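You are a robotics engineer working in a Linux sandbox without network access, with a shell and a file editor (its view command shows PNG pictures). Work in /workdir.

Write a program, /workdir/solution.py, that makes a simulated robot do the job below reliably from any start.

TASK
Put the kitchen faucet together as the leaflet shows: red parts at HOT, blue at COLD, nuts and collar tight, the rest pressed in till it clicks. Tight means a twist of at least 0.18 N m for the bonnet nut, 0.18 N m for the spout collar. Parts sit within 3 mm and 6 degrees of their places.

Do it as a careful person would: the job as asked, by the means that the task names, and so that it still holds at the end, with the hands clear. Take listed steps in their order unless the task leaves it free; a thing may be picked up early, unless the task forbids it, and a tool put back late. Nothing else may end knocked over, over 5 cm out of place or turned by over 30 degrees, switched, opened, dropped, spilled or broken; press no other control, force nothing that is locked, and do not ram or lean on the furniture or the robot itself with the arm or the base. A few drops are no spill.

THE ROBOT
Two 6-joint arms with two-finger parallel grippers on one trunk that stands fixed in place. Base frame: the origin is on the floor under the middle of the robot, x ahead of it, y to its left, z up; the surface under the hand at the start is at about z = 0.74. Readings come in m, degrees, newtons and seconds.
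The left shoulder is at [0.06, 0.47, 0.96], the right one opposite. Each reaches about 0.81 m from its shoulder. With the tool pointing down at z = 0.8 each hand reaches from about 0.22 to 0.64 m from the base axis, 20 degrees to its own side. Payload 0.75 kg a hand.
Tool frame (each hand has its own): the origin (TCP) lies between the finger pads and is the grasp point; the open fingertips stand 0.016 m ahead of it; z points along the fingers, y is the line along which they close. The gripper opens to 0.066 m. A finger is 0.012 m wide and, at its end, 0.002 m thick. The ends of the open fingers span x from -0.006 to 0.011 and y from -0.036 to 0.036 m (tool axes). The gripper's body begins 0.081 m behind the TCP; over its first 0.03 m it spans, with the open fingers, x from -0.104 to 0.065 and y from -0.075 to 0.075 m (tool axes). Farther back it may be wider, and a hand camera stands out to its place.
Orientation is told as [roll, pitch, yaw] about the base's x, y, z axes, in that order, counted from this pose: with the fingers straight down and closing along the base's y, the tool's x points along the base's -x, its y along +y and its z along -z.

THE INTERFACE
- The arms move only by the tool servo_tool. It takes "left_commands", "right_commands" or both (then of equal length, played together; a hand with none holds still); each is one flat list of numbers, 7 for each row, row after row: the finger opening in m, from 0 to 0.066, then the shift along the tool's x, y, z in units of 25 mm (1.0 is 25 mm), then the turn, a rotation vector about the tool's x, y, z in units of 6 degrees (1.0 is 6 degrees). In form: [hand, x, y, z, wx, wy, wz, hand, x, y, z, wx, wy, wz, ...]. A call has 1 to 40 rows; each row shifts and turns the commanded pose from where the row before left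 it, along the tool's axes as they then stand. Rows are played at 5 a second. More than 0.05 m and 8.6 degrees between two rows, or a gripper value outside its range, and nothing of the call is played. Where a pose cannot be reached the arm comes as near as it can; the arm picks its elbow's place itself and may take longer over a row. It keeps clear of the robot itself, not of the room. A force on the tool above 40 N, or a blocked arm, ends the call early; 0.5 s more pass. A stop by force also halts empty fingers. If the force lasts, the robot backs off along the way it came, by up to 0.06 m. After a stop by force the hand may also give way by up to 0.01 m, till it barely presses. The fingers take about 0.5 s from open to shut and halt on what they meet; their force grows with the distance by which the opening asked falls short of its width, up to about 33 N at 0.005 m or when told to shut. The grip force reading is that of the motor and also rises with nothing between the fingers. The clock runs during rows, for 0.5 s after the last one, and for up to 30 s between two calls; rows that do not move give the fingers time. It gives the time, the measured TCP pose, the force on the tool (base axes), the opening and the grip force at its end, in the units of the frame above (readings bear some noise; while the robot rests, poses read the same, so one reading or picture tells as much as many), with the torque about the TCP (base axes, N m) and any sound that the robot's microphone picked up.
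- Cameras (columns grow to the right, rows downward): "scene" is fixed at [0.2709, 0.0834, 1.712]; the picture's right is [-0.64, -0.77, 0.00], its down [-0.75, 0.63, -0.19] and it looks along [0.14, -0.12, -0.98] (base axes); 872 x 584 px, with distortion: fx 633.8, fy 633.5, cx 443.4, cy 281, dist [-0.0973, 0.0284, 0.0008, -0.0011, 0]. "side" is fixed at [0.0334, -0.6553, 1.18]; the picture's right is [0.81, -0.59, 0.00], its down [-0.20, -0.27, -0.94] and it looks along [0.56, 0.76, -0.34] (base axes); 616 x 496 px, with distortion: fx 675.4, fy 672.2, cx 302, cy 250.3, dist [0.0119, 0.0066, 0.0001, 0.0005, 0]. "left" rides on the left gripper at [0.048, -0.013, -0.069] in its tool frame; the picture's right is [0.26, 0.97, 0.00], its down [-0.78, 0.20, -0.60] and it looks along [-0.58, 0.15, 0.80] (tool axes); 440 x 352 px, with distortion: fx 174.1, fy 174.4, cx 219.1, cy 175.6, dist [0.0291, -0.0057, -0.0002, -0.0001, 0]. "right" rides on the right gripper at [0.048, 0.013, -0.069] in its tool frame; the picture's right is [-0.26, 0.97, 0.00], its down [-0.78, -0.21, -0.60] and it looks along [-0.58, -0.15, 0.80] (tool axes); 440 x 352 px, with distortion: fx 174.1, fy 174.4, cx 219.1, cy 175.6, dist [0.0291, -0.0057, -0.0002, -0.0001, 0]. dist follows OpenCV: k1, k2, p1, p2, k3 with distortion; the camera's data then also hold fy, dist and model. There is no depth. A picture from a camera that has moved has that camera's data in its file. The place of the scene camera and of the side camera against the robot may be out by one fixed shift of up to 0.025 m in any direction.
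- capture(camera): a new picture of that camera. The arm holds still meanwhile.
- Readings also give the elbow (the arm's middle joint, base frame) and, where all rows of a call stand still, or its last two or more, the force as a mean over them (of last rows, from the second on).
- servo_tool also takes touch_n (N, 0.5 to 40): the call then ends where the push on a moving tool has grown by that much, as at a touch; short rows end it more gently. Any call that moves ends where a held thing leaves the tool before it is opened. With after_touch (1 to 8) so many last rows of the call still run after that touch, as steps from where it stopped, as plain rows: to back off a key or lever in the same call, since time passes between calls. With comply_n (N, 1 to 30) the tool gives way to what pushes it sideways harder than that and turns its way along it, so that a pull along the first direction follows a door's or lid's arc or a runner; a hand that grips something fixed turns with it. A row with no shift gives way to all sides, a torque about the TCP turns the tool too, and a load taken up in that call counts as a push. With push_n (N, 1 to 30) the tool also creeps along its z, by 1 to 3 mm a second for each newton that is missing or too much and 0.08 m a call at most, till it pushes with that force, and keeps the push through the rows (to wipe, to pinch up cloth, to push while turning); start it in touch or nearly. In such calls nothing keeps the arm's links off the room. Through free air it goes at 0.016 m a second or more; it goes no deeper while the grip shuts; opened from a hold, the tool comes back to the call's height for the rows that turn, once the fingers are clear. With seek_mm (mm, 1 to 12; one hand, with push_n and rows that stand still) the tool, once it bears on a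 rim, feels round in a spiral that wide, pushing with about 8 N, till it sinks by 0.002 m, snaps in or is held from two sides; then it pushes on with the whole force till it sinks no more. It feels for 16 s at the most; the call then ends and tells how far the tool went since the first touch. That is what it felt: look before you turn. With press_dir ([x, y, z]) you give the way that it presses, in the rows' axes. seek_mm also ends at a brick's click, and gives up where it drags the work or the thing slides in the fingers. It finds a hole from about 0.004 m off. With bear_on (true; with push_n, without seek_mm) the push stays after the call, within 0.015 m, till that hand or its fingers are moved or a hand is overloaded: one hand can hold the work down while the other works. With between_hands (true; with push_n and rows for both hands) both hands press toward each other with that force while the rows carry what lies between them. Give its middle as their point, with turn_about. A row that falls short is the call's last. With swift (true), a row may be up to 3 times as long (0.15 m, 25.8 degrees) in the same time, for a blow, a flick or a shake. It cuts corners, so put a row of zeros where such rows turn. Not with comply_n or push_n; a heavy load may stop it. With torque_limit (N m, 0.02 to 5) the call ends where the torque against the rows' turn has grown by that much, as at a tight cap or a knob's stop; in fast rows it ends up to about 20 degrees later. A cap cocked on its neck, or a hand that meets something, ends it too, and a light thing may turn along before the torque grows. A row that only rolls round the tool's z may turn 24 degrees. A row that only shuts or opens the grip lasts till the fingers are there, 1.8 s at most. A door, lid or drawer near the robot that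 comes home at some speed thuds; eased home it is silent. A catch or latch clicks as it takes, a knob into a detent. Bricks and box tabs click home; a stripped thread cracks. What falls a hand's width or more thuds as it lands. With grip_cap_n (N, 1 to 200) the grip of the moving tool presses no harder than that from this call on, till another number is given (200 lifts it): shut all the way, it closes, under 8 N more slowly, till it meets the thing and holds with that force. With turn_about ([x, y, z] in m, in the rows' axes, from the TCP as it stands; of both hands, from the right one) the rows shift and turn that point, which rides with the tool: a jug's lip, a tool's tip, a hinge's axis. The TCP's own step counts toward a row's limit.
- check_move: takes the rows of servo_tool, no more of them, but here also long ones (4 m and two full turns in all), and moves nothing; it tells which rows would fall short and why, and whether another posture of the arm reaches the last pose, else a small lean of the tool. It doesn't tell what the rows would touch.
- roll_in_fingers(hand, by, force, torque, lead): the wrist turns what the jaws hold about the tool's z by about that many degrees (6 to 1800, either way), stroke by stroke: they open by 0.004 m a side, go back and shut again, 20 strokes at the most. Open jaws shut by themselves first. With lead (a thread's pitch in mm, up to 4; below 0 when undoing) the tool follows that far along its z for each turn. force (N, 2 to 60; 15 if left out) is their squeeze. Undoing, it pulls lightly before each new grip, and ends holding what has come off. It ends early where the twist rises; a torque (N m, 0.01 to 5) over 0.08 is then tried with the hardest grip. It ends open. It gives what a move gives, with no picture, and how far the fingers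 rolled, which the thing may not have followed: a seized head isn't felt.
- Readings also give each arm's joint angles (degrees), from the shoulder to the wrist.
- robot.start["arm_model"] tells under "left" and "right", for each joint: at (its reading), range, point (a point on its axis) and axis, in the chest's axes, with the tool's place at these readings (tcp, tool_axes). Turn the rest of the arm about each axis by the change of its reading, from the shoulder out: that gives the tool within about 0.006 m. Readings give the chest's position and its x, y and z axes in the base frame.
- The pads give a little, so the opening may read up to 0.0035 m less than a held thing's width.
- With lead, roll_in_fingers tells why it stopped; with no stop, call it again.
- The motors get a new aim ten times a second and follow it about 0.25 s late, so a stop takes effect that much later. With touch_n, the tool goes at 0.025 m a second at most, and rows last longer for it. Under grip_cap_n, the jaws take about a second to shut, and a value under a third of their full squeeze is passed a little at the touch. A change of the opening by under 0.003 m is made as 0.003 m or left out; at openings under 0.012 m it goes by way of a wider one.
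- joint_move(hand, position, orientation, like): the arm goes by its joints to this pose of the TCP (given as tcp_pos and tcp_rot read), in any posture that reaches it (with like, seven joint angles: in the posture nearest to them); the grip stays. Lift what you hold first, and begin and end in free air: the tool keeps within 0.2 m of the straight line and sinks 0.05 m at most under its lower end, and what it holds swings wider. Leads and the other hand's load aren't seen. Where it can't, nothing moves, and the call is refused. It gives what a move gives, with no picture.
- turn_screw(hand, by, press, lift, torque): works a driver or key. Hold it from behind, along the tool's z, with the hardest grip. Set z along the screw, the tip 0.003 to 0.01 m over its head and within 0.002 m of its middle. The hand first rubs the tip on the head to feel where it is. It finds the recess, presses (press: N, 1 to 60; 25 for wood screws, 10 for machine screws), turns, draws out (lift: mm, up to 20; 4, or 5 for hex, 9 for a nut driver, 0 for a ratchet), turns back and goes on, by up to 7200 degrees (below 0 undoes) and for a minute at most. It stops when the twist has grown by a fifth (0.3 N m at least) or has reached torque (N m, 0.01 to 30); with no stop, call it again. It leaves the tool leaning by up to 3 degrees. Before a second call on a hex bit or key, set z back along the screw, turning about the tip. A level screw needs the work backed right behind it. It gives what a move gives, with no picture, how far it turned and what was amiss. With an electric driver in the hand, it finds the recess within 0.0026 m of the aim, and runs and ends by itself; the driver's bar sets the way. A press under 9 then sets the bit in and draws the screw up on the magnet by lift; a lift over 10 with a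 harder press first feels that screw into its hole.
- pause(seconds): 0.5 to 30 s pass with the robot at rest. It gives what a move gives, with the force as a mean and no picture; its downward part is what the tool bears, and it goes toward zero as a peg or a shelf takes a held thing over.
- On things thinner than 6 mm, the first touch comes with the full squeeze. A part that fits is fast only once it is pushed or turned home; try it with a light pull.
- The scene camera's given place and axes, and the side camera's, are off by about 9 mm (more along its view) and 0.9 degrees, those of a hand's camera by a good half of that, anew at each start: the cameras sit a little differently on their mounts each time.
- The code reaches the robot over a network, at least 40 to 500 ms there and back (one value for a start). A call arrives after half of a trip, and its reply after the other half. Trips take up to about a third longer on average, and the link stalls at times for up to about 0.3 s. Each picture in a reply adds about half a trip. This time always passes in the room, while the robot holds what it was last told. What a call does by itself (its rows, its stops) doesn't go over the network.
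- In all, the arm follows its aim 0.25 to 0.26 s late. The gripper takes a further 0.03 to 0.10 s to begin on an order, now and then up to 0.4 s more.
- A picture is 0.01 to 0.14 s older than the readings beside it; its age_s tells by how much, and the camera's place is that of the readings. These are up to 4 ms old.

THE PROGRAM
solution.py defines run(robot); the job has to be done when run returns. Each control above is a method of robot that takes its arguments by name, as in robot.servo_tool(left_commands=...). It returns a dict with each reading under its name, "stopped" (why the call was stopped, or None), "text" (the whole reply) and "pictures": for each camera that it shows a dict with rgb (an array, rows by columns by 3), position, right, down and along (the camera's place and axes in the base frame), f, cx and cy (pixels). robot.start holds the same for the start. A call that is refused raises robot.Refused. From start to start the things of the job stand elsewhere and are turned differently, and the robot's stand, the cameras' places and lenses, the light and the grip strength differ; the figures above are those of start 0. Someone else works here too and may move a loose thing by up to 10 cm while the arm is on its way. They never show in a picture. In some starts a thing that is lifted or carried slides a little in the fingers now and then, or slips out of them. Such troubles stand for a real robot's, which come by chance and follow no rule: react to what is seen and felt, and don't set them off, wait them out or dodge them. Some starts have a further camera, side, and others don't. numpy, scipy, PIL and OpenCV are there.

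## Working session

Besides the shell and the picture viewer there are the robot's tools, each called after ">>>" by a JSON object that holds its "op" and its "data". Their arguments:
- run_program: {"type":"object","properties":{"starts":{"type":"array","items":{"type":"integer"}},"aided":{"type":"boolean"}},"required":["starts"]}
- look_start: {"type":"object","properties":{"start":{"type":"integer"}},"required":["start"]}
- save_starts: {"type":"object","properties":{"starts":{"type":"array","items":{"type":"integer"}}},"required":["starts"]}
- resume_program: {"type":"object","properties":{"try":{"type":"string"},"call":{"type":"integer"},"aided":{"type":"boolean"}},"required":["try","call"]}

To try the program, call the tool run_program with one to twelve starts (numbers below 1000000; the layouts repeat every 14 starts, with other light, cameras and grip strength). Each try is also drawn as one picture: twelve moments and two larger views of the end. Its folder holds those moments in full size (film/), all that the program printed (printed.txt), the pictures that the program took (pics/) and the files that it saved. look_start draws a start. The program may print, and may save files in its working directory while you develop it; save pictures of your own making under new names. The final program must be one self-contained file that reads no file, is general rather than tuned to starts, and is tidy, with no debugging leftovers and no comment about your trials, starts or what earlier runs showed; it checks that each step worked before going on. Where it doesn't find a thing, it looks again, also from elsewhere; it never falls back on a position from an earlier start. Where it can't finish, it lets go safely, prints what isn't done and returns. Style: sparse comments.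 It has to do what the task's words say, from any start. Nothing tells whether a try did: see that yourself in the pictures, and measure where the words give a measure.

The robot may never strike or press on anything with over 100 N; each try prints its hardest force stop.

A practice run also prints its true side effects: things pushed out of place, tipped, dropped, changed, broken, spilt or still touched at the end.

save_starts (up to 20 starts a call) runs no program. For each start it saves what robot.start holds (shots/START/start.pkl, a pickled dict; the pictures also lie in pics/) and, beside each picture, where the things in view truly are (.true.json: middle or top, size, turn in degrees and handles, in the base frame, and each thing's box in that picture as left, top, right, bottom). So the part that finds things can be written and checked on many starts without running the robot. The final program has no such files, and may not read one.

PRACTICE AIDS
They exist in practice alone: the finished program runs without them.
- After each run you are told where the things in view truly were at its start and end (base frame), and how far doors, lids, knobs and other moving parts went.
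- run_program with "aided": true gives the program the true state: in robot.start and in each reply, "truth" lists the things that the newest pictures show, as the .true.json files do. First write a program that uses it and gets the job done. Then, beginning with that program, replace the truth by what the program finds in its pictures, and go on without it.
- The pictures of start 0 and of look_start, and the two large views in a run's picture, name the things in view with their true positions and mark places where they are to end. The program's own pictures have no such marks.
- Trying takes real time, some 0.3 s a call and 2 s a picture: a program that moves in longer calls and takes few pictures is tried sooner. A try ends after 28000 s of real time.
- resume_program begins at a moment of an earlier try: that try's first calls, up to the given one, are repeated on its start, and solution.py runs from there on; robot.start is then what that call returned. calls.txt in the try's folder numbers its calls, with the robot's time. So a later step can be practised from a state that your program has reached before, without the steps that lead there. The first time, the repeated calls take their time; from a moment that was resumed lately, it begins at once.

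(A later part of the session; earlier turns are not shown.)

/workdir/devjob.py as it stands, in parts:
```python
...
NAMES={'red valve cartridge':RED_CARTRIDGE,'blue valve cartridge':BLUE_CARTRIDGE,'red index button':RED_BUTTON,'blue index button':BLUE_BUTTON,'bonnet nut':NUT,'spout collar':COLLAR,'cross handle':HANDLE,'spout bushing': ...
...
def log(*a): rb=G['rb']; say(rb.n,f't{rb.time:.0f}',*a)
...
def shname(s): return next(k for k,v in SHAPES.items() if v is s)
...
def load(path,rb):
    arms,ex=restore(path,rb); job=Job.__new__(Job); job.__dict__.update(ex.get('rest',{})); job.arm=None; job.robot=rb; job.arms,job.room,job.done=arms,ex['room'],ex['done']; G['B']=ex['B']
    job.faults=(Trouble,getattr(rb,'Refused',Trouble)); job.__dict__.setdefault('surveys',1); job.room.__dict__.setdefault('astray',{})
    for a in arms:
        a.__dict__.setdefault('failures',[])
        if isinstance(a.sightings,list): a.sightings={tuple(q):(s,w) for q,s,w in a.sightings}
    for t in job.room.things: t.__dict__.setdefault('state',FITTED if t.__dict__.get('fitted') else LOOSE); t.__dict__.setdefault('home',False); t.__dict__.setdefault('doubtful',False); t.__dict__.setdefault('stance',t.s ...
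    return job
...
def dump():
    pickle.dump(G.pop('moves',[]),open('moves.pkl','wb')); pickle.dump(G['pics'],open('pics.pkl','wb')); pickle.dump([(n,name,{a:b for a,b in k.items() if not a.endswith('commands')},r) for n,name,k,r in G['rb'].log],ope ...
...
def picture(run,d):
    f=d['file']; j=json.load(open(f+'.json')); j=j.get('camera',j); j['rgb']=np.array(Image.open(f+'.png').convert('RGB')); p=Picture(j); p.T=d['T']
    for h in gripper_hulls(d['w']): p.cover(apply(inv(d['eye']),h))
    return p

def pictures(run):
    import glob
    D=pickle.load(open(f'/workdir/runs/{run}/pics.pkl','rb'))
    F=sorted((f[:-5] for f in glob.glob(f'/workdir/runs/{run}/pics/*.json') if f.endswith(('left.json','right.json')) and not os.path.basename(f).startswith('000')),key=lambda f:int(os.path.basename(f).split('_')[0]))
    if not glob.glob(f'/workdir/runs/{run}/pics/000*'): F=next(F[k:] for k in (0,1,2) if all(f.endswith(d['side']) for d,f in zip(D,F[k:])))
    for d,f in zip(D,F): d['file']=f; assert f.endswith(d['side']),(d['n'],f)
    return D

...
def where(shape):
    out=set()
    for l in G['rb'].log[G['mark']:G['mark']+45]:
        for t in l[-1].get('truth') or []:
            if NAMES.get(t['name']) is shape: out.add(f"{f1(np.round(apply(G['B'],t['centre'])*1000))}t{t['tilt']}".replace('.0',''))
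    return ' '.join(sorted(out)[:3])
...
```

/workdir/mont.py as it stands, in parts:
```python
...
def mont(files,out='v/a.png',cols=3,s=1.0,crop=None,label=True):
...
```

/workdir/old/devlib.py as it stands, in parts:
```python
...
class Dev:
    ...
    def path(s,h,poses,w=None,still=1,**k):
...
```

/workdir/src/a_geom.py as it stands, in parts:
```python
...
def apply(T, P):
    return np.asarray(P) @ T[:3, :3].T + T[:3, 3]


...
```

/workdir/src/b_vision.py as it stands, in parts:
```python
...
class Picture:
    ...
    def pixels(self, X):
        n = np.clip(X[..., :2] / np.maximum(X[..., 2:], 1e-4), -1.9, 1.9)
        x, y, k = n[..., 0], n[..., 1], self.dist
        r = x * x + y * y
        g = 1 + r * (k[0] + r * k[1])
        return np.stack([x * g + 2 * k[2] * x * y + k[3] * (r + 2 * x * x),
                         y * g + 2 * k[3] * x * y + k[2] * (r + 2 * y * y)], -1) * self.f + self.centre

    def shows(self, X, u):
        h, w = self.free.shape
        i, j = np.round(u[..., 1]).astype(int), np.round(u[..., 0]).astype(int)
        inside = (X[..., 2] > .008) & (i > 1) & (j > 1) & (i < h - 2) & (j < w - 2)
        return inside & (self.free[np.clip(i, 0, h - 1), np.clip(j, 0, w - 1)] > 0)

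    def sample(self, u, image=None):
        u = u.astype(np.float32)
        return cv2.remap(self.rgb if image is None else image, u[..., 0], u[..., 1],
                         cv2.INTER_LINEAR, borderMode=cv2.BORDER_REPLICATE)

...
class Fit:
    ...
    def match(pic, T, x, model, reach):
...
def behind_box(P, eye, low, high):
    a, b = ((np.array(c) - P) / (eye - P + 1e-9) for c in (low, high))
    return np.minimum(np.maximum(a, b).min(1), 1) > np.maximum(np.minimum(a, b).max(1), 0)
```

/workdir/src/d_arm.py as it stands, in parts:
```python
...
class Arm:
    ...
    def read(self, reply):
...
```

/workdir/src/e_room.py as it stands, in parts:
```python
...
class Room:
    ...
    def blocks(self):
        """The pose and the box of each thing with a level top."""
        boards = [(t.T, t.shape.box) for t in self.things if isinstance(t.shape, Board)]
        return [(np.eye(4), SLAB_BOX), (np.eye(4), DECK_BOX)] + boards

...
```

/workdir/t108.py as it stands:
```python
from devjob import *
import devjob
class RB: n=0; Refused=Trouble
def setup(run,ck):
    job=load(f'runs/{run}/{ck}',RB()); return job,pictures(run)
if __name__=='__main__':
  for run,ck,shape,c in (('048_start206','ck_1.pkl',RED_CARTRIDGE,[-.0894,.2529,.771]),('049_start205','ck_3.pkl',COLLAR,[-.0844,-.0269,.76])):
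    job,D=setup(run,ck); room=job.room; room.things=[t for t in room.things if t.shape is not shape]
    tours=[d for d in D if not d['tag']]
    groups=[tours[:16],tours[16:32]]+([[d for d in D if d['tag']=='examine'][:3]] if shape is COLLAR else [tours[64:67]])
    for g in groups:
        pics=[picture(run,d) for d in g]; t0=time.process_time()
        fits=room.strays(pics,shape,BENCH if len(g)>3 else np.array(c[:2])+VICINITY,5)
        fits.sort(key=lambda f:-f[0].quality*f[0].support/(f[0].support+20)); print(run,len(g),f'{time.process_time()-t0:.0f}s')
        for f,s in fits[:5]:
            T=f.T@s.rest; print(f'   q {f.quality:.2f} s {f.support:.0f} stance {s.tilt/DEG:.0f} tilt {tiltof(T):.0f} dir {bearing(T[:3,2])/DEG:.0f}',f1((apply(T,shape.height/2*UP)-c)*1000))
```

```bash
cd /workdir; for s in 220 221 222 223; do echo == $s; grep -h "RESULT\|SAVED\|EXAMINE\|TROUBLE\|HELD" runs/053_start$s/out.txt | sed 's/  */ /g' | cut -c1-150 | awk '{k=$0; sub(/^[0-9]+ t[0-9]+ /,"",k); if(k!=p)print; p=k}' | grep -v "dev drop"; done | head -150
```

```text
== 220
59 t148 SAVED ck_d0.pkl call 59
100 t277 TROUBLE spout bushing: the spout bushing isn't in its place
140 t404 EXAMINE spout bushing 3 views -> stance 85 tilt 85 [-12.2 -302.1 752.2] | true centre [-23.0 -310.1 752.0] tilt 86
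157 t443 SAVED ck_d0.pkl call 157
198 t574 TROUBLE spout bushing: the spout bushing isn't in its place
273 t789 RESULT 0 spout bushing fuse 10 at [-25.8 -309.8 808.2] -> FAIL dev: enough surveys 703s
294 t857 SAVED ck_d1.pkl call 294
361 t1046 TROUBLE red cartridge: no red cartridge in sight
463 t1382 RESULT 1 red cartridge fuse 11 at [-25.0 155.8 846.5] -> FAIL dev: enough surveys 558s
483 t1453 SAVED ck_d2.pkl call 483
492 t1467 TROUBLE blue cartridge: askew
508 t1497 HELD | true-est [0.4 0.3 -0.0] yaw -31 tilt 0 est tilt 0
521 t1515 RESULT 2 blue cartridge fuse 26 at [-193.6 -36.7 754.8] -> OK 98s
538 t1551 SAVED ck_d3.pkl call 538
578 t1679 EXAMINE spout collar 3 views -> stance 180 tilt 180 [-171.0 148.6 764.8] | true centre [-170.6 147.7 752.0] tilt 180
597 t1725 SAVED ck_d3.pkl call 597
638 t1858 EXAMINE spout collar 3 views -> stance 90 tilt 90 [-141.2 100.0 758.5] | true centre [-145.5 87.8 759.0] tilt 90
675 t1943 EXAMINE spout collar 3 views -> stance 0 tilt 0 [-137.8 97.9 739.7] | true-est [0.2 -0.2 0.3] yaw 23 tilt 0
692 t1974 HELD | true-est [1.0 -0.2 0.3] yaw 22 tilt 1 est tilt 1
707 t2000 RESULT 3 spout collar fuse 22 at [-188.1 75.8 820.5] -> OK 485s
724 t2035 SAVED ck_d4.pkl call 724
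764 t2165 EXAMINE bonnet nut 3 views -> stance 0 tilt 0 [-171.1 227.6 740.1] | true-est [-0.6 -0.8 -0.1] yaw 3 tilt 0
778 t2189 HELD | true-est [-0.9 -0.1 -0.3] yaw 3 tilt 1 est tilt 1
783 t2199 SAVED ck_d4.pkl call 783
823 t2328 EXAMINE bonnet nut 3 views -> stance 0 tilt 0 [-159.8 219.4 740.0] | true-est [-0.8 -0.6 0.0] yaw -14 tilt 0
835 t2349 HELD | true-est [-0.1 0.3 -0.6] yaw -13 tilt 1 est tilt 0
848 t2369 RESULT 4 bonnet nut fuse 11 at [-127.8 120.5 771.6] -> OK 369s
867 t2400 SAVED ck_d7.pkl call 867
906 t2524 EXAMINE cross handle 3 views -> stance 56 tilt 57 [-86.9 -58.3 751.0] | true-est [-13.5 -3.9 -34.0] yaw -12 tilt 56
923 t2557 SAVED ck_d7.pkl call 923
963 t2687 EXAMINE cross handle 3 views -> stance 0 tilt 0 [-94.6 -83.5 740.0] | true-est [0.2 -0.6 -0.0] yaw -53 tilt 0
977 t2719 TROUBLE cross handle: no room to put the cross handle down
988 t2739 TROUBLE cross handle: askew
1003 t2762 HELD | true-est [-0.3 -0.0 -3.1] yaw 19 tilt 5 est tilt 5
1017 t2786 RESULT 7 cross handle fuse 13 at [-116.2 -79.4 777.0] -> OK 417s
1031 t2811 SAVED ck_d9.pkl call 1031
1071 t2935 EXAMINE red button 3 views -> stance 180 tilt 180 [30.4 252.6 773.9] | true centre [30.3 253.0 766.0] tilt 180
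1103 t3010 EXAMINE red button 3 views -> stance 90 tilt 89 [-177.2 -67.8 748.9] | true centre [-169.3 -68.3 750.0] tilt 90
1134 t3081 EXAMINE red button 3 views -> stance 41 tilt 39 [-219.5 -95.6 740.1] | true centre [-224.3 -93.3 748.0] tilt 40
1145 t3102 TROUBLE red button: no room to put the red button down
1147 t3105 HELD | true centre [-227.3 -95.3 821.0] tilt 39 est tilt 38
1159 t3130 RESULT 9 red button fuse 7 at [27.4 250.6 792.5] -> OK 344s
1176 t3172 SAVED ck_d10.pkl call 1176
1216 t3301 EXAMINE blue button 3 views -> stance 90 tilt 90 [34.8 187.3 750.1] | true centre [27.3 191.0 750.0] tilt 90
1216 t3301 TROUBLE blue button: the blue button is out of reach
1258 t3436 EXAMINE blue button 3 views -> stance 90 tilt 90 [35.2 187.6 750.0] | true centre [27.3 191.0 750.0] tilt 90
1258 t3436 TROUBLE blue button: the blue button is out of reach
1296 t3566 EXAMINE blue button 2 views -> stance 90 tilt 87 [35.4 187.0 749.6] | true centre [27.3 191.0 750.0] tilt 90
1296 t3566 TROUBLE blue button: the blue button is out of reach
1336 t3700 EXAMINE blue button 3 views -> stance 90 tilt 95 [34.2 187.6 751.4] | true centre [27.3 191.0 750.0] tilt 90
1336 t3700 TROUBLE blue button: the blue button is out of reach
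1371 t3786 RESULT 10 blue button fuse 14 at [41.5 186.2 833.5] -> FAIL dev: enough surveys 656s
== 221
56 t143 SAVED ck_d0.pkl call 56
95 t264 EXAMINE spout bushing 2 views -> stance 85 tilt 85 [-71.8 -173.8 750.6] | true centre [-86.3 -170.1 752.0] tilt 86
112 t307 SAVED ck_d0.pkl call 112
152 t431 EXAMINE spout bushing 3 views -> stance 85 tilt 84 [-162.8 -64.5 750.9] | true centre [-149.4 -58.1 752.0] tilt 86
172 t470 TROUBLE spout bushing: no room to put the spout bushing down
181 t489 TROUBLE spout bushing: askew
187 t500 EXAMINE spout bushing 3 views -> stance 85 tilt 85 [-213.4 109.4 749.9] | true centre [-221.5 97.8 752.0] tilt 86
220 t564 EXAMINE spout bushing 3 views -> stance 0 tilt 0 [-209.8 101.6 739.2] | true-est [-0.7 -0.7 0.8] yaw -20 tilt 0
233 t587 HELD | true-est [0.6 -0.0 1.8] yaw -21 tilt 0 est tilt 1
244 t603 RESULT 0 spout bushing fuse 22 at [-130.4 -63.4 840.5] -> OK 521s
264 t638 SAVED ck_d1.pkl call 264
304 t764 EXAMINE red cartridge 3 views -> stance 84 tilt 83 [-123.9 124.4 749.1] | true centre [-139.5 146.9 753.0] tilt 84
321 t798 SAVED ck_d1.pkl call 321
361 t923 EXAMINE red cartridge 3 views -> stance 84 tilt 84 [-162.0 94.4 749.3] | true centre [-170.5 120.9 753.0] tilt 84
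391 t985 EXAMINE red cartridge 3 views -> stance 0 tilt 0 [-216.8 97.2 739.5] | true-est [0.4 -0.4 0.5] yaw 161 tilt 0
403 t1006 HELD | true-est [-0.9 1.6 0.7] yaw 160 tilt 1 est tilt 2
418 t1025 RESULT 1 red cartridge fuse 16 at [-203.8 75.0 828.5] -> OK 423s
438 t1060 SAVED ck_d2.pkl call 438
489 t1192 SAVED ck_d2.pkl call 489
529 t1314 EXAMINE blue cartridge 3 views -> stance 84 tilt 62 [-53.8 249.9 757.7] | true centre [-55.5 224.9 771.0] tilt 59
559 t1378 EXAMINE blue cartridge 3 views -> stance 0 tilt 0 [-179.8 -65.9 740.3] | true-est [0.4 -0.3 -0.3] yaw 60 tilt 0
573 t1402 HELD | true-est [0.9 0.1 -0.5] yaw 60 tilt 1 est tilt 0
584 t1417 RESULT 2 blue cartridge fuse 9 at [-46.2 194.7 813.4] -> OK 392s
613 t1469 RESULT 3 spout collar fuse 29 at None -> OK 52s
639 t1512 RESULT 4 bonnet nut fuse 23 at None -> OK 44s
659 t1545 SAVED ck_d7.pkl call 659
712 t1680 HELD | true-est [2.0 -1.7 -0.4] yaw 2 tilt 1 est tilt 1
720 t1693 SAVED ck_d7.pkl call 720
721 t1693 HELD | true-est [2.0 -2.5 -2.2] yaw -15 tilt 1 est tilt 0
734 t1712 RESULT 7 cross handle fuse 22 at [-125.5 -96.4 743.1] -> OK 199s
760 t1754 RESULT 9 red button fuse 27 at None -> OK 43s
776 t1788 SAVED ck_d10.pkl call 776
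816 t1910 EXAMINE blue button 3 views -> stance 0 tilt 0 [-54.6 147.8 790.6] | true-est [0.1 0.1 -0.6] yaw -16 tilt 0
832 t1944 SAVED ck_d10.pkl call 832
871 t2062 EXAMINE blue button 3 views -> stance 41 tilt 37 [-146.5 -66.2 741.6] | true centre [-142.4 -64.1 748.0] tilt 39
871 t2062 TROUBLE blue button: the blue button is out of reach
911 t2192 EXAMINE blue button 3 views -> stance 41 tilt 40 [-146.9 -66.4 742.3] | true centre [-142.4 -64.1 748.0] tilt 39
911 t2192 TROUBLE blue button: the blue button is out of reach
951 t2319 EXAMINE blue button 3 views -> stance 41 tilt 36 [-146.3 -66.4 741.8] | true centre [-142.4 -64.1 748.0] tilt 39
951 t2319 TROUBLE blue button: the blue button is out of reach
985 t2403 RESULT 10 blue button fuse 19 at [-200.1 -121.4 815.8] -> FAIL dev: enough surveys 648s
== 222
55 t145 SAVED ck_d0.pkl call 55
93 t266 EXAMINE spout bushing 3 views -> stance 85 tilt 81 [-55.0 -84.9 798.2] | true centre [-218.5 -208.3 752.0] tilt 86
96 t290 TROUBLE spout bushing: the spout bushing isn't in its place
135 t412 EXAMINE spout bushing 3 views -> stance 0 tilt 3 [-46.9 -118.4 790.6] | true centre [-218.5 -208.3 752.0] tilt 86
137 t420 TROUBLE spout bushing: the spout bushing isn't in its place
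177 t542 EXAMINE spout bushing 3 views -> stance 85 tilt 85 [-55.8 -84.1 799.1] | true centre [-218.5 -208.3 752.0] tilt 86
180 t564 TROUBLE spout bushing: the spout bushing isn't in its place
219 t687 EXAMINE spout bushing 3 views -> stance 85 tilt 79 [-55.5 -95.6 800.8] | true centre [-218.5 -208.3 752.0] tilt 86
222 t710 TROUBLE spout bushing: the spout bushing isn't in its place
255 t789 RESULT 0 spout bushing fuse 21 at [-39.5 -153.6 938.4] -> FAIL dev: enough surveys 703s
273 t853 SAVED ck_d1.pkl call 273
313 t978 TROUBLE red cartridge: the red cartridge isn't in its place
466 t1446 RESULT 1 red cartridge fuse 10 at [-68.6 169.3 838.9] -> FAIL dev: enough surveys 622s
486 t1517 SAVED ck_d2.pkl call 486
501 t1537 TROUBLE blue cartridge: askew
514 t1562 HELD | true-est [-0.2 -0.5 0.6] yaw -29 tilt 1 est tilt 0
525 t1579 SAVED ck_d2.pkl call 525
526 t1579 HELD | true-est [0.1 -0.9 0.3] yaw -31 tilt 0 est tilt 1
541 t1600 RESULT 2 blue cartridge fuse 23 at [-126.0 53.5 752.3] -> OK 119s
575 t1657 RESULT 3 spout collar fuse 22 at None -> OK 57s
597 t1696 RESULT 4 bonnet nut fuse 20 at None -> OK 39s
624 t1740 RESULT 7 cross handle fuse 27 at None -> OK 44s
642 t1770 SAVED ck_d9.pkl call 642
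682 t1898 EXAMINE red button 3 views -> stance 180 tilt 170 [-49.2 115.4 802.7] | true centre [3.9 178.0 748.0] tilt 39
688 t1924 TROUBLE red button: the red button isn't in its place
765 t2176 EXAMINE red button 3 views -> stance 90 tilt 102 [-61.4 110.5 800.3] | true centre [3.9 178.0 748.0] tilt 39
767 t2190 TROUBLE red button: the red button isn't in its place
807 t2315 EXAMINE red button 3 views -> stance 41 tilt 52 [-49.8 94.9 792.7] | true centre [3.9 178.0 748.0] tilt 39
819 t2346 TROUBLE red button: the red button isn't in its place
852 t2423 RESULT 9 red button fuse 13 at [0.1 105.9 896.8] -> FAIL dev: enough surveys 683s
873 t2494 SAVED ck_d10.pkl call 873
914 t2622 EXAMINE blue button 3 views -> stance 0 tilt 3 [-69.9 37.1 736.8] | true centre [-69.9 36.9 748.0] tilt 180
937 t2680 SAVED ck_d10.pkl call 937
977 t2807 EXAMINE blue button 3 views -> stance 0 tilt 5 [-134.4 23.0 737.5] | true centre [-133.9 23.8 748.0] tilt 180
993 t2836 HELD | true centre [-135.9 24.8 787.0] tilt 180 est tilt 5
1006 t2856 RESULT 10 blue button fuse 21 at [-168.2 -57.0 780.8] -> OK 398s
== 223
61 t142 SAVED ck_d0.pkl call 61
102 t264 TROUBLE spout bushing: the spout bushing isn't in its place
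223 t623 EXAMINE spout bushing 3 views -> stance 85 tilt 85 [-35.7 -102.3 802.7] | true centre [-695.3 -401.4 12.0] tilt 86
227 t638 TROUBLE spout bushing: the spout bushing isn't in its place
261 t716 RESULT 0 spout bushing fuse 22 at [-48.1 -204.9 935.2] -> FAIL dev: enough surveys 638s
278 t776 SAVED ck_d1.pkl call 278
318 t894 EXAMINE red cartridge 3 views -> stance 84 tilt 84 [-136.4 199.8 749.4] | true centre [-155.6 179.9 753.0] tilt 84
338 t933 SAVED ck_d1.pkl call 338
378 t1054 EXAMINE red cartridge 3 views -> stance 84 tilt 84 [-227.0 81.7 749.3] | true centre [-238.6 55.9 753.0] tilt 84
414 t1120 EXAMINE red cartridge 3 views -> stance 0 tilt 0 [-221.1 -140.3 739.7] | true-est [0.7 0.2 0.3] yaw 206 tilt 0
428 t1148 HELD | true-est [1.2 -0.3 0.3] yaw 206 tilt 1 est tilt 0
438 t1161 RESULT 1 red cartridge fuse 16 at [-226.5 81.8 788.0] -> OK 410s
455 t1191 SAVED ck_d2.pkl call 455
522 t1364 TROUBLE blue cartridge: no blue cartridge in sight
563 t1516 TROUBLE blue cartridge: the blue cartridge isn't in its place
630 t1693 RESULT 2 blue cartridge fuse 9 at [-96.3 225.9 828.1] -> FAIL dev: enough surveys 532s
654 t1764 RESULT 3 spout collar fuse 29 at None -> OK 37s
```

```bash
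cd /workdir && for s in 220 221 222 223; do ls -l --time-style=+%H:%M runs/053_start$s/ck_d*.pkl runs/053_start$s/out.txt | awk '{printf "%s %s; ",$6,substr($7,19)}'; echo; done; grep -h "RESULT\|SAVED\|EXAMINE\|TROUBLE\|HELD" runs/053_start223/out.txt | sed 's/  */ /g' | cut -c1-150 | tail -22; grep -h "^[0-9]* t[0-9]* TRUTH" runs/053_start220/out.txt | sed -n 7p | cut -c1-700;  grep -h "^[0-9]* t[0-9]* TRUTH" runs/053_start222/out.txt | sed -n 7p | cut -c1-700; cat t42.py; du -sh runs; df -h . | tail -1
```

```text
15:21 ck_d0.pkl; 15:31 ck_d1.pkl; 17:09 ck_d10.pkl; 16:18 ck_d2.pkl; 16:26 ck_d3.pkl; 16:38 ck_d4.pkl; 16:52 ck_d7.pkl; 16:59 ck_d9.pkl; 17:44 out.txt; 
15:19 ck_d0.pkl; 15:33 ck_d1.pkl; 16:26 ck_d10.pkl; 15:41 ck_d2.pkl; 15:59 ck_d7.pkl; 17:32 out.txt; 
15:15 ck_d0.pkl; 15:32 ck_d1.pkl; 16:51 ck_d10.pkl; 15:59 ck_d2.pkl; 16:02 ck_d9.pkl; 16:57 out.txt; 
15:15 ck_d0.pkl; 15:35 ck_d1.pkl; 17:39 ck_d10.pkl; 15:41 ck_d2.pkl; 16:27 ck_d7.pkl; 17:45 out.txt; 
630 t1693 RESULT 2 blue cartridge fuse 9 at [-96.3 225.9 828.1] -> FAIL dev: enough surveys 532s
654 t1764 RESULT 3 spout collar fuse 29 at None -> OK 37s
674 t1796 RESULT 4 bonnet nut fuse 23 at None -> OK 33s
691 t1822 TROUBLE cross handle: dev drop
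693 t1826 SAVED ck_d7.pkl call 693
733 t1936 TROUBLE cross handle: the cross handle isn't in its place
775 t2056 EXAMINE cross handle 3 views -> stance 56 tilt 54 [-38.6 -72.7 821.3] | true-est [-66.8 -72.3 -81.3] yaw 46 tilt 180
777 t2070 TROUBLE cross handle: the cross handle isn't in its place
817 t2188 TROUBLE cross handle: the cross handle isn't in its place
853 t2302 TROUBLE cross handle: the cross handle isn't in its place
887 t2377 RESULT 7 cross handle fuse 22 at [1.7 101.1 888.1] -> FAIL dev: enough surveys 581s
907 t2441 RESULT 9 red button fuse 27 at None -> OK 30s
923 t2469 TROUBLE blue button: dev drop
925 t2473 SAVED ck_d10.pkl call 925
965 t2592 EXAMINE blue button 3 views -> stance 0 tilt 5 [-169.8 87.8 736.1] | true centre [-170.6 87.9 748.0] tilt 180
983 t2620 HELD | true centre [-169.6 90.9 789.0] tilt 179 est tilt 4
988 t2629 TROUBLE blue button: dev drop
990 t2632 SAVED ck_d10.pkl call 990
1030 t2749 EXAMINE blue button 3 views -> stance 41 tilt 41 [-116.5 -52.2 742.0] | true centre [-121.5 -52.0 748.0] tilt 39
1062 t2807 EXAMINE blue button 3 views -> stance 0 tilt 0 [-139.9 82.3 740.1] | true-est [0.3 -0.3 -0.1] yaw 184 tilt 0
1076 t2830 HELD | true-est [0.9 0.0 0.3] yaw 184 tilt 0 est tilt 0
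1085 t2842 RESULT 10 blue button fuse 19 at [-128.4 -52.2 753.0] -> OK 400s
361 t1046 TRUTH red valve cartridge [-100.6 186.8 765.0] t146, blue valve cartridge [-23.7 243.9 772.0] t0, spout bushing [11.8 -185.0 12.0] t86, bonnet nut [-183.7 235.7 749.0] t0, bonnet nut [-189.5 77.7 749.0] t0, cross handle [-117.3 -86.2 756.0] t0, cross handle [-193.1 -230.3 756.0] t0, red index button [26.3 250.0 760.0] t0, blue index button [70.3 256.0 760.0] t0, spout collar [-91.5 99.8 752.0] t0, gooseneck spout [35.8 -217.0 852.0] t1, spout board [17.9 -236.0 762.0] t0, cartridge board [-6.7 245.9 749.0] t0
346 t1057 TRUTH red valve cartridge [-119.2 238.8 771.0] t59, blue valve cartridge [-50.2 233.9 772.0] t0, spout bushing [-218.5 -208.3 752.0] t86, bonnet nut [-102.0 129.8 749.0] t0, bonnet nut [-201.8 8.7 749.0] t0, cross handle [-177.7 -84.3 756.0] t0, cross handle [-151.5 -189.2 756.0] t0, red index button [-0.2 230.0 760.0] t0, blue index button [44.8 227.1 760.0] t0, spout collar [-100.8 -24.2 752.0] t0, gooseneck spout [19.5 -199.0 852.0] t1, cartridge board [-33.2 233.0 749.0] t0, spout board [2.5 -219.0 762.0] t0
from devjob import *
run=sys.argv[1]; ns=[int(x) for x in sys.argv[2].split(',')]; s=float(sys.argv[3]) if len(sys.argv)>3 else 2
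crop=eval(sys.argv[4]) if len(sys.argv)>4 else None
D=pictures(run); ims=[]
for d in D:
    if d['n'] in ns:
        p=picture(run,d); L=[(inv(p.T)@T,SHAPES[k],(0,255,0)) for k,T in d['L']]
        im=overlay(p,L,int(s),crop=crop); cv2.putText(im,f"{d['n']} {d['tag']}",(5,15),0,.5,(0,255,255),1); ims.append(im)
mont(ims,cols=int(sys.argv[5]) if len(sys.argv)>5 else 2)
4.9G	runs
/dev/vda        252G  6.7G   75G   9% /
```

```bash
cd /workdir && cat > t111.py <<'E'
from t108 import *
import re,warnings
warnings.simplefilter('ignore')
def surveys(run):
    D=[d for d in pictures(run) if not d['tag']]; L=open(f'runs/{run}/out.txt').read().split('\n'); out=[]; step=None
    for i,l in enumerate(L):
        m=re.match(r'(\d+) t\d+ STEP (\d+)',l)
        if m: step=int(m[2])
        m=re.match(r'(\d+) t\d+ stock (\d+) pics',l)
        if m:
            n,k=int(m[1]),int(m[2]); g=[d for d in D if d['n']<=n][-k:]
            tr=[(NAMES[a.strip()],np.array(b.split(),float)/1000,float(c)) for a,b,c in re.findall(r'([a-z ]+) \[([^\]]*)\] t(\d+)',L[i+1].split('TRUTH')[-1])] if 'TRUTH' in L[i+1] else []
            out.append(dict(n=n,step=step,pics=g,truth=tr,line=l))
    return out
XS,YS=(np.arange(a,b,.004) for a,b in zip(*BENCH))
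def aerial(room,pics,h=.008):
    P=np.stack(np.meshgrid(XS,YS,[0.],indexing='ij'),-1).reshape(-1,3); P[:,2]=TABLE
    for T,box in room.blocks():
        on=(abs(apply(inv(T),P))<box[1])[:,:2].all(1); P[on,2]=np.maximum(P[on,2],T[2,3]+box[1,2])
    table=P[:,2]==TABLE; P[:,2]+=h; layers=[]
    for pic in pics:
        X=apply(inv(pic.T),P); u=pic.pixels(X); seen=pic.shows(X,u)&(norm(X,axis=1)<.45)
        for T,box in room.blocks(): seen&=~behind_box(apply(inv(T),P),apply(inv(T),pic.T[:3,3]),*box)
        c=np.log(pic.sample(u.reshape(len(XS),-1,2)).reshape(-1,3)+10)
        layers.append(np.where(seen[:,None],c-np.median(c[seen&table],0),np.nan))
    return np.nanmedian(layers,0).reshape(len(XS),len(YS),3),(~np.isnan(np.array(layers)[...,0])).sum(0).reshape(len(XS),-1)
def show_(A): return cv2.resize(np.clip(np.exp(np.nan_to_num(A,nan=-3))*[150,115,85],0,255).astype(np.uint8)[::-1,::-1,::-1],None,fx=3,fy=3,interpolation=cv2.INTER_NEAREST)
if __name__=='__main__':
    ims=[]
    for run,ns in (('053_start222',(0,1,6,-7)),):
        S=surveys(run); print([(s['n'],s['step'],len(s['pics'])) for s in S]); job=load(f'runs/{run}/ck_d0.pkl',RB())
        for k in ns:
            t0=time.process_time(); pics=[picture(run,d) for d in S[k]['pics']]; t1=time.process_time(); A,N=aerial(job.room,pics); print(S[k]['n'],t1-t0,time.process_time()-t1)
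            if k==0: A0=A; ims+=[show_(A),cv2.resize(np.dstack([np.clip(N*25,0,255).astype(np.uint8)]*3)[::-1,::-1],None,fx=3,fy=3)]
            else: ims+=[show_(A),show_((A-A0)*2)]
    mont(ims,cols=2)
E
python t111.py
```

```text
[(39, None, 16), (87, 0, 15), (129, 0, 16), (171, 0, 16), (213, 0, 16), (255, 0, 16), (306, 1, 16), (346, 1, 16), (386, 1, 16), (426, 1, 16), (466, 1, 16), (675, 9, 16), (724, 9, 16), (758, 9, 32), (800, 9, 16), (852, 9, 16), (906, 10, 16), (970, 10, 16)]
39 0.14398093999999995 0.20644936000000003
87 0.12414725000000004 0.18042921999999995
306 0.12268617999999987 0.19021050000000006
675 0.12314234000000002 0.19575995000000002
```

View /workdir/v/a.png

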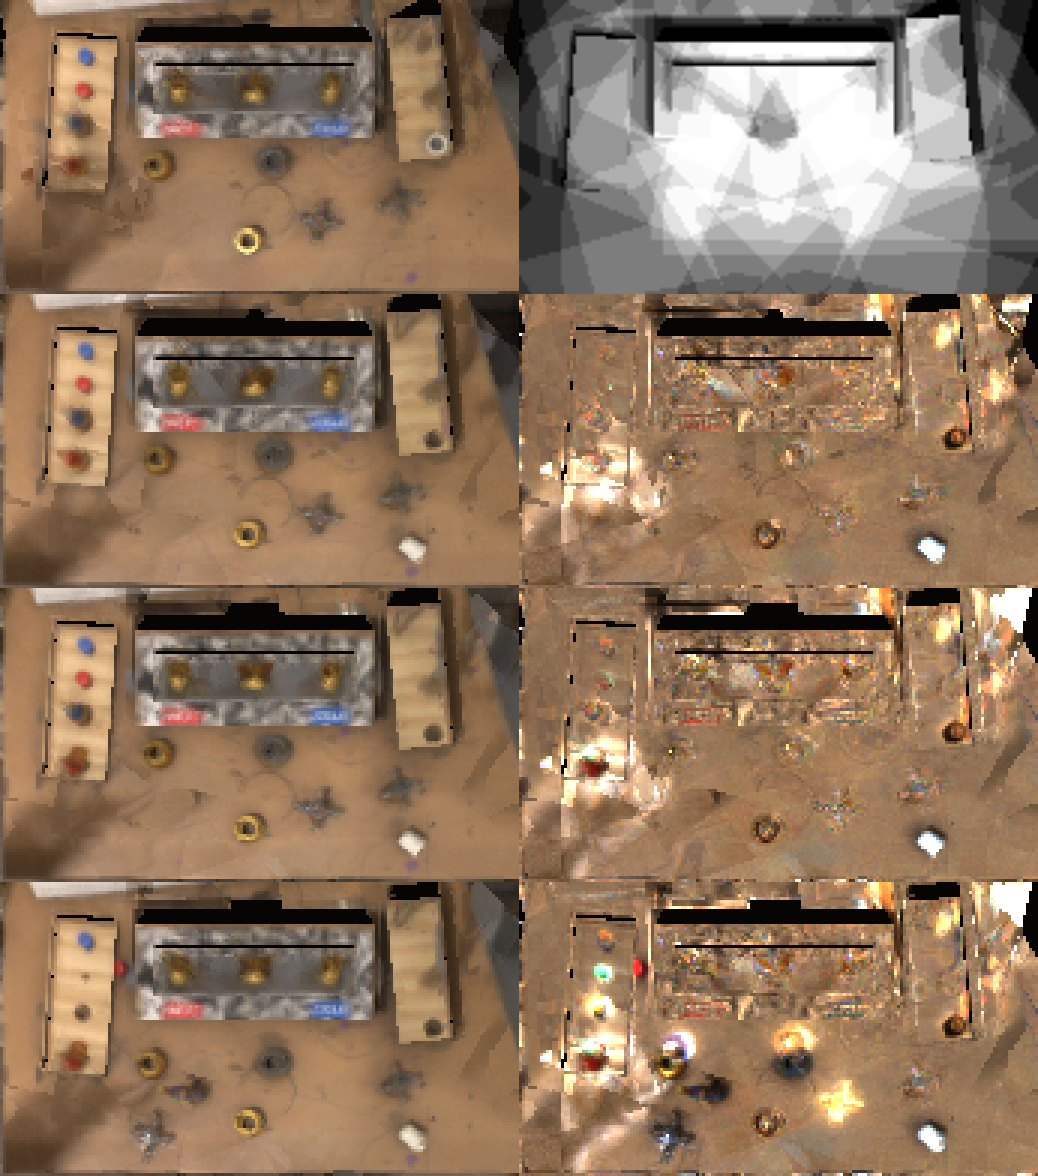

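```bash
cd /workdir && cat > t112.py <<'E'
import t111
from t111 import *
from scipy.ndimage import median_filter,gaussian_filter
t111.XS,t111.YS=XS,YS=np.arange(-.29,.13,.004),np.arange(-.42,.42,.004)
import os
if not os.path.exists('aer.pkl'):
    out=[]
    for run in [f'053_start{s}' for s in (220,221,222,223)]:
        S=surveys(run); job=load(f'runs/{run}/ck_d0.pkl',RB())
        for k,s in enumerate(S):
            pics=[picture(run,d) for d in s['pics']]
            out.append(dict(run=run,k=k,n=s['n'],step=s['step'],truth=s['truth'],A=[aerial(job.room,pics,h) for h in (.008,.014)],things=[(shname(t.shape),t.p) for t in job.room.things]))
    pickle.dump([{**o,'truth':[(shname(a),b,c) for a,b,c in o['truth']]} for o in out],open('aer.pkl','wb'))
O=pickle.load(open('aer.pkl','rb'))
XY=np.stack(np.meshgrid(XS,YS,indexing='ij'),-1)
H={'RED':(1,-1,0),'BLU':(-1,0,1),'NUT':(0,1,-1),'COL':(-1,0,1),'HAN':(-1,0,1),'BUS':(-.7,.3,1)}
SG={'RED':1,'BLU':1,'NUT':2,'COL':2,'HAN':2.5,'BUS':2}
hi=int(sys.argv[1])
for o in O:
    A,N=o['A'][hi]; A=np.nan_to_num(A)
    if o['k']==0: ref=A; things=o['things']; continue
    name=shname(STEPS[o['step']][0]); h=np.array(H[name[:3]]); a,r=A@h,ref@h
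    near=np.any([norm(XY-p[:2],axis=2)<.035 for n,p in things if 'BOARD' not in n and n!='SPOUT'],0)
    r=np.where(near,median_filter(r,19),r)
    s=gaussian_filter(np.minimum(a-r,a-median_filter(a,19))*(N>0),SG[name[:3]])
    tr=[(p,t) for n,p,t in o['truth'] if n==name]
    for n,p,t in o['truth']:
        if n!=name and 'BOARD' not in n and n!='SPOUT': s[norm(XY-p[:2],axis=2)<.025]=0
    res=[]
    for p,t in tr:
        m=norm(XY-p[:2],axis=2)<.03
        if m.any() and p[2]>.7: res.append(f'{s[m].max():.2f} d{norm(XY[m][s[m].argmax()]-p[:2])*1000:.0f} at {f1(p*1000)} t{t:.0f}'.replace('.0 ',' ')); s[norm(XY-p[:2],axis=2)<.04]=0
    i=np.unravel_index(s.argmax(),s.shape)
    print(o['run'][-3:],o['n'],name[:9],'|',' ; '.join(res),f'| false {s.max():.2f}',f1(XY[i]*1000).replace('.0',''),N[i])
E
time python t112.py 0
```

```text
220 93 BUSHING | 0.41 d5 at [-23 -310.1 752.0] t86 | false 0.33 [30 364] 2
220 134 BUSHING | 0.52 d10 at [-23 -310.1 752.0] t86 | false 0.18 [-98 256] 6
220 191 BUSHING |  | false 0.39 [46 372] 1
220 232 BUSHING |  | false 0.17 [-126 208] 7
220 273 BUSHING |  | false 0.16 [-178 -388] 1
220 327 RED_CARTR | 0.30 d3 at [-100.6 186.8 765.0] t146 | false 0.22 [-58 96] 11
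220 361 RED_CARTR | 0.29 d3 at [-100.6 186.8 765.0] t146 | false 0.20 [-58 96] 20
220 395 RED_CARTR | 0.29 d3 at [-100.6 186.8 765.0] t146 | false 0.22 [-58 100] 12
220 429 RED_CARTR | 0.29 d4 at [-100.6 186.8 765.0] t146 | false 0.24 [-58 96] 23
220 463 RED_CARTR | 0.26 d16 at [-100.6 186.8 765.0] t146 | false 0.18 [-58 96] 10
220 571 COLLAR | 0.25 d12 at [-170.6 147.7 752.0] t180 | false 0.29 [18 352] 3
220 631 COLLAR | 0.28 d9 at [-145.5 87.8 759.0] t90 | false 0.26 [-22 -332] 1
220 757 NUT | 0.23 d11 at [-171.7 226.7 749.0] t0 ; 0.28 d6 at [-200.5 73.7 749.0] t0 | false 0.12 [6 -12] 10
220 816 NUT | 0.23 d11 at [-160.7 218.7 749.0] t0 ; 0.23 d8 at [-200.5 73.7 749.0] t0 | false 0.15 [6 -16] 6
220 900 HANDLE | 0.19 d7 at [-100.3 -62.2 760.0] t56 ; 0.14 d22 at [-193.1 -230.3 756.0] t0 | false 0.13 [-22 -332] 1
220 957 HANDLE | 0.09 d9 at [-94.3 -84.2 756.0] t0 ; 0.22 d10 at [-193.1 -230.3 756.0] t0 | false 0.38 [46 364] 1
220 1064 RED_BUTTO | 0.75 d1 at [30.3 253 766.0] t180 | false 0.22 [-58 92] 10
220 1209 BLUE_BUTT | 0.97 d3 at [27.3 191 750.0] t90 | false 0.43 [-22 -336] 1
220 1251 BLUE_BUTT | 1.04 d3 at [27.3 191 750.0] t90 | false 0.40 [10 348] 3
220 1291 BLUE_BUTT | 0.97 d3 at [27.3 191 750.0] t90 | false 0.35 [-34 -336] 1
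220 1329 BLUE_BUTT | 0.98 d3 at [27.3 191 750.0] t90 | false 0.40 [62 -348] 1
220 1371 BLUE_BUTT | 1.03 d3 at [27.3 191 750.0] t90 | false 0.52 [30 356] 2
221 90 BUSHING | 0.45 d7 at [-86.3 -170.1 752.0] t86 | false 0.32 [38 364] 2
221 146 BUSHING | 0.49 d2 at [-149.4 -58.1 752.0] t86 | false 0.23 [-78 256] 6
221 297 RED_CARTR | 0.52 d6 at [-139.5 146.9 753.0] t84 | false 0.11 [-58 84] 10
221 354 RED_CARTR | 0.41 d7 at [-170.5 120.9 753.0] t84 | false 0.12 [-54 84] 12
221 471 BLUE_CART | 0.48 d1 at [-54.5 239.9 772.0] t0 | false 0.24 [-94 400] 1
221 522 BLUE_CART | 0.82 d3 at [-55.5 224.9 771.0] t59 | false 0.34 [14 356] 3
221 692 HANDLE | 0.27 d3 at [-105.3 -203.1 760.0] t56 ; 0.16 d18 at [-194.4 -150.2 756.0] t0 | false 0.15 [22 -388] 1
221 809 BLUE_BUTT | 0.91 d6 at [-54.5 147.9 798.0] t0 | false 0.40 [38 352] 1
221 865 BLUE_BUTT | 1.21 d0 at [-142.4 -64.1 748.0] t39 | false 0.39 [34 -368] 1
221 905 BLUE_BUTT | 1.20 d0 at [-142.4 -64.1 748.0] t39 | false 0.42 [14 356] 1
221 945 BLUE_BUTT | 1.19 d0 at [-142.4 -64.1 748.0] t39 | false 0.36 [14 348] 3
221 985 BLUE_BUTT | 1.17 d0 at [-142.4 -64.1 748.0] t39 | false 0.26 [-10 -420] 1
222 87 BUSHING | 0.55 d5 at [-218.5 -208.3 752.0] t86 | false 0.40 [-54 -140] 9
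222 129 BUSHING | 0.52 d8 at [-218.5 -208.3 752.0] t86 | false 0.34 [-54 -136] 7
222 171 BUSHING | 0.52 d5 at [-218.5 -208.3 752.0] t86 | false 0.40 [-54 -136] 11
222 213 BUSHING | 0.55 d5 at [-218.5 -208.3 752.0] t86 | false 0.38 [-54 -140] 9
222 255 BUSHING | 0.53 d5 at [-218.5 -208.3 752.0] t86 | false 0.38 [-54 -140] 9
222 306 RED_CARTR | 0.58 d3 at [-119.2 238.8 771.0] t59 | false 0.22 [14 -16] 6
222 346 RED_CARTR | 0.58 d3 at [-119.2 238.8 771.0] t59 | false 0.11 [-58 116] 8
222 386 RED_CARTR | 0.62 d3 at [-119.2 238.8 771.0] t59 | false 0.16 [6 8] 6
222 426 RED_CARTR | 0.60 d3 at [-119.2 238.8 771.0] t59 | false 0.20 [10 -16] 7
222 466 RED_CARTR | 0.54 d3 at [-119.2 238.8 771.0] t59 | false 0.18 [-142 280] 5
222 675 RED_BUTTO | 0.68 d3 at [3.9 178 748.0] t39 | false 0.17 [-94 236] 7
222 724 RED_BUTTO | 0.68 d3 at [3.9 178 748.0] t39 | false 0.14 [-94 236] 7
222 758 RED_BUTTO | 0.68 d6 at [3.9 178 748.0] t39 | false 0.12 [-94 232] 13
222 800 RED_BUTTO | 0.66 d3 at [3.9 178 748.0] t39 | false 0.17 [14 -20] 6
222 852 RED_BUTTO | 0.68 d6 at [3.9 178 748.0] t39 | false 0.13 [-94 232] 5
222 906 BLUE_BUTT | 1.10 d1 at [-69.9 36.9 748.0] t180 | false 0.44 [50 380] 1
222 970 BLUE_BUTT | 1.24 d0 at [-133.9 23.8 748.0] t180 | false 0.33 [-58 -144] 10
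223 95 BUSHING |  | false 0.38 [38 372] 1
223 136 BUSHING |  | false 0.21 [-182 264] 5
223 176 BUSHING |  | false 0.38 [54 376] 1
223 217 BUSHING |  | false 0.17 [-178 300] 3
223 261 BUSHING |  | false 0.22 [-182 268] 4
223 311 RED_CARTR | 0.61 d2 at [-155.6 179.9 753.0] t84 | false 0.23 [10 -20] 6
223 371 RED_CARTR | 0.56 d1 at [-238.6 55.9 753.0] t84 | false 0.07 [26 4] 16
223 488 BLUE_CART |  | false 0.42 [42 364] 1
223 522 BLUE_CART |  | false 0.42 [42 364] 1
223 556 BLUE_CART |  | false 0.35 [18 -392] 1
223 596 BLUE_CART |  | false 0.41 [18 -404] 1
223 630 BLUE_CART |  | false 0.41 [18 -404] 1
223 724 HANDLE | 0.20 d8 at [-105.5 -145 756.0] t180 ; 0.16 d2 at [-139.4 -171.1 756.0] t0 | false 0.18 [30 -332] 1
223 769 HANDLE | 0.20 d8 at [-105.5 -145 756.0] t180 ; 0.15 d9 at [-141.4 -171.1 756.0] t0 | false 0.22 [10 -388] 1
223 811 HANDLE | 0.18 d8 at [-105.5 -145 756.0] t180 ; 0.16 d12 at [-141.4 -171.1 756.0] t0 | false 0.13 [6 -384] 1
223 851 HANDLE | 0.20 d10 at [-105.5 -145 756.0] t180 ; 0.16 d6 at [-141.4 -171.1 756.0] t0 | false 0.29 [62 368] 1
223 887 HANDLE | 0.18 d8 at [-105.5 -145 756.0] t180 ; 0.16 d9 at [-141.4 -171.1 756.0] t0 | false 0.14 [-74 -356] 1
223 958 BLUE_BUTT | 1.19 d1 at [-170.6 87.9 748.0] t180 | false 0.26 [14 -408] 1
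223 1024 BLUE_BUTT | 1.02 d0 at [-121.5 -52 748.0] t39 | false 0.40 [90 396] 1
real	1m1.484s
user	0m59.057s
sys	0m0.589s
```

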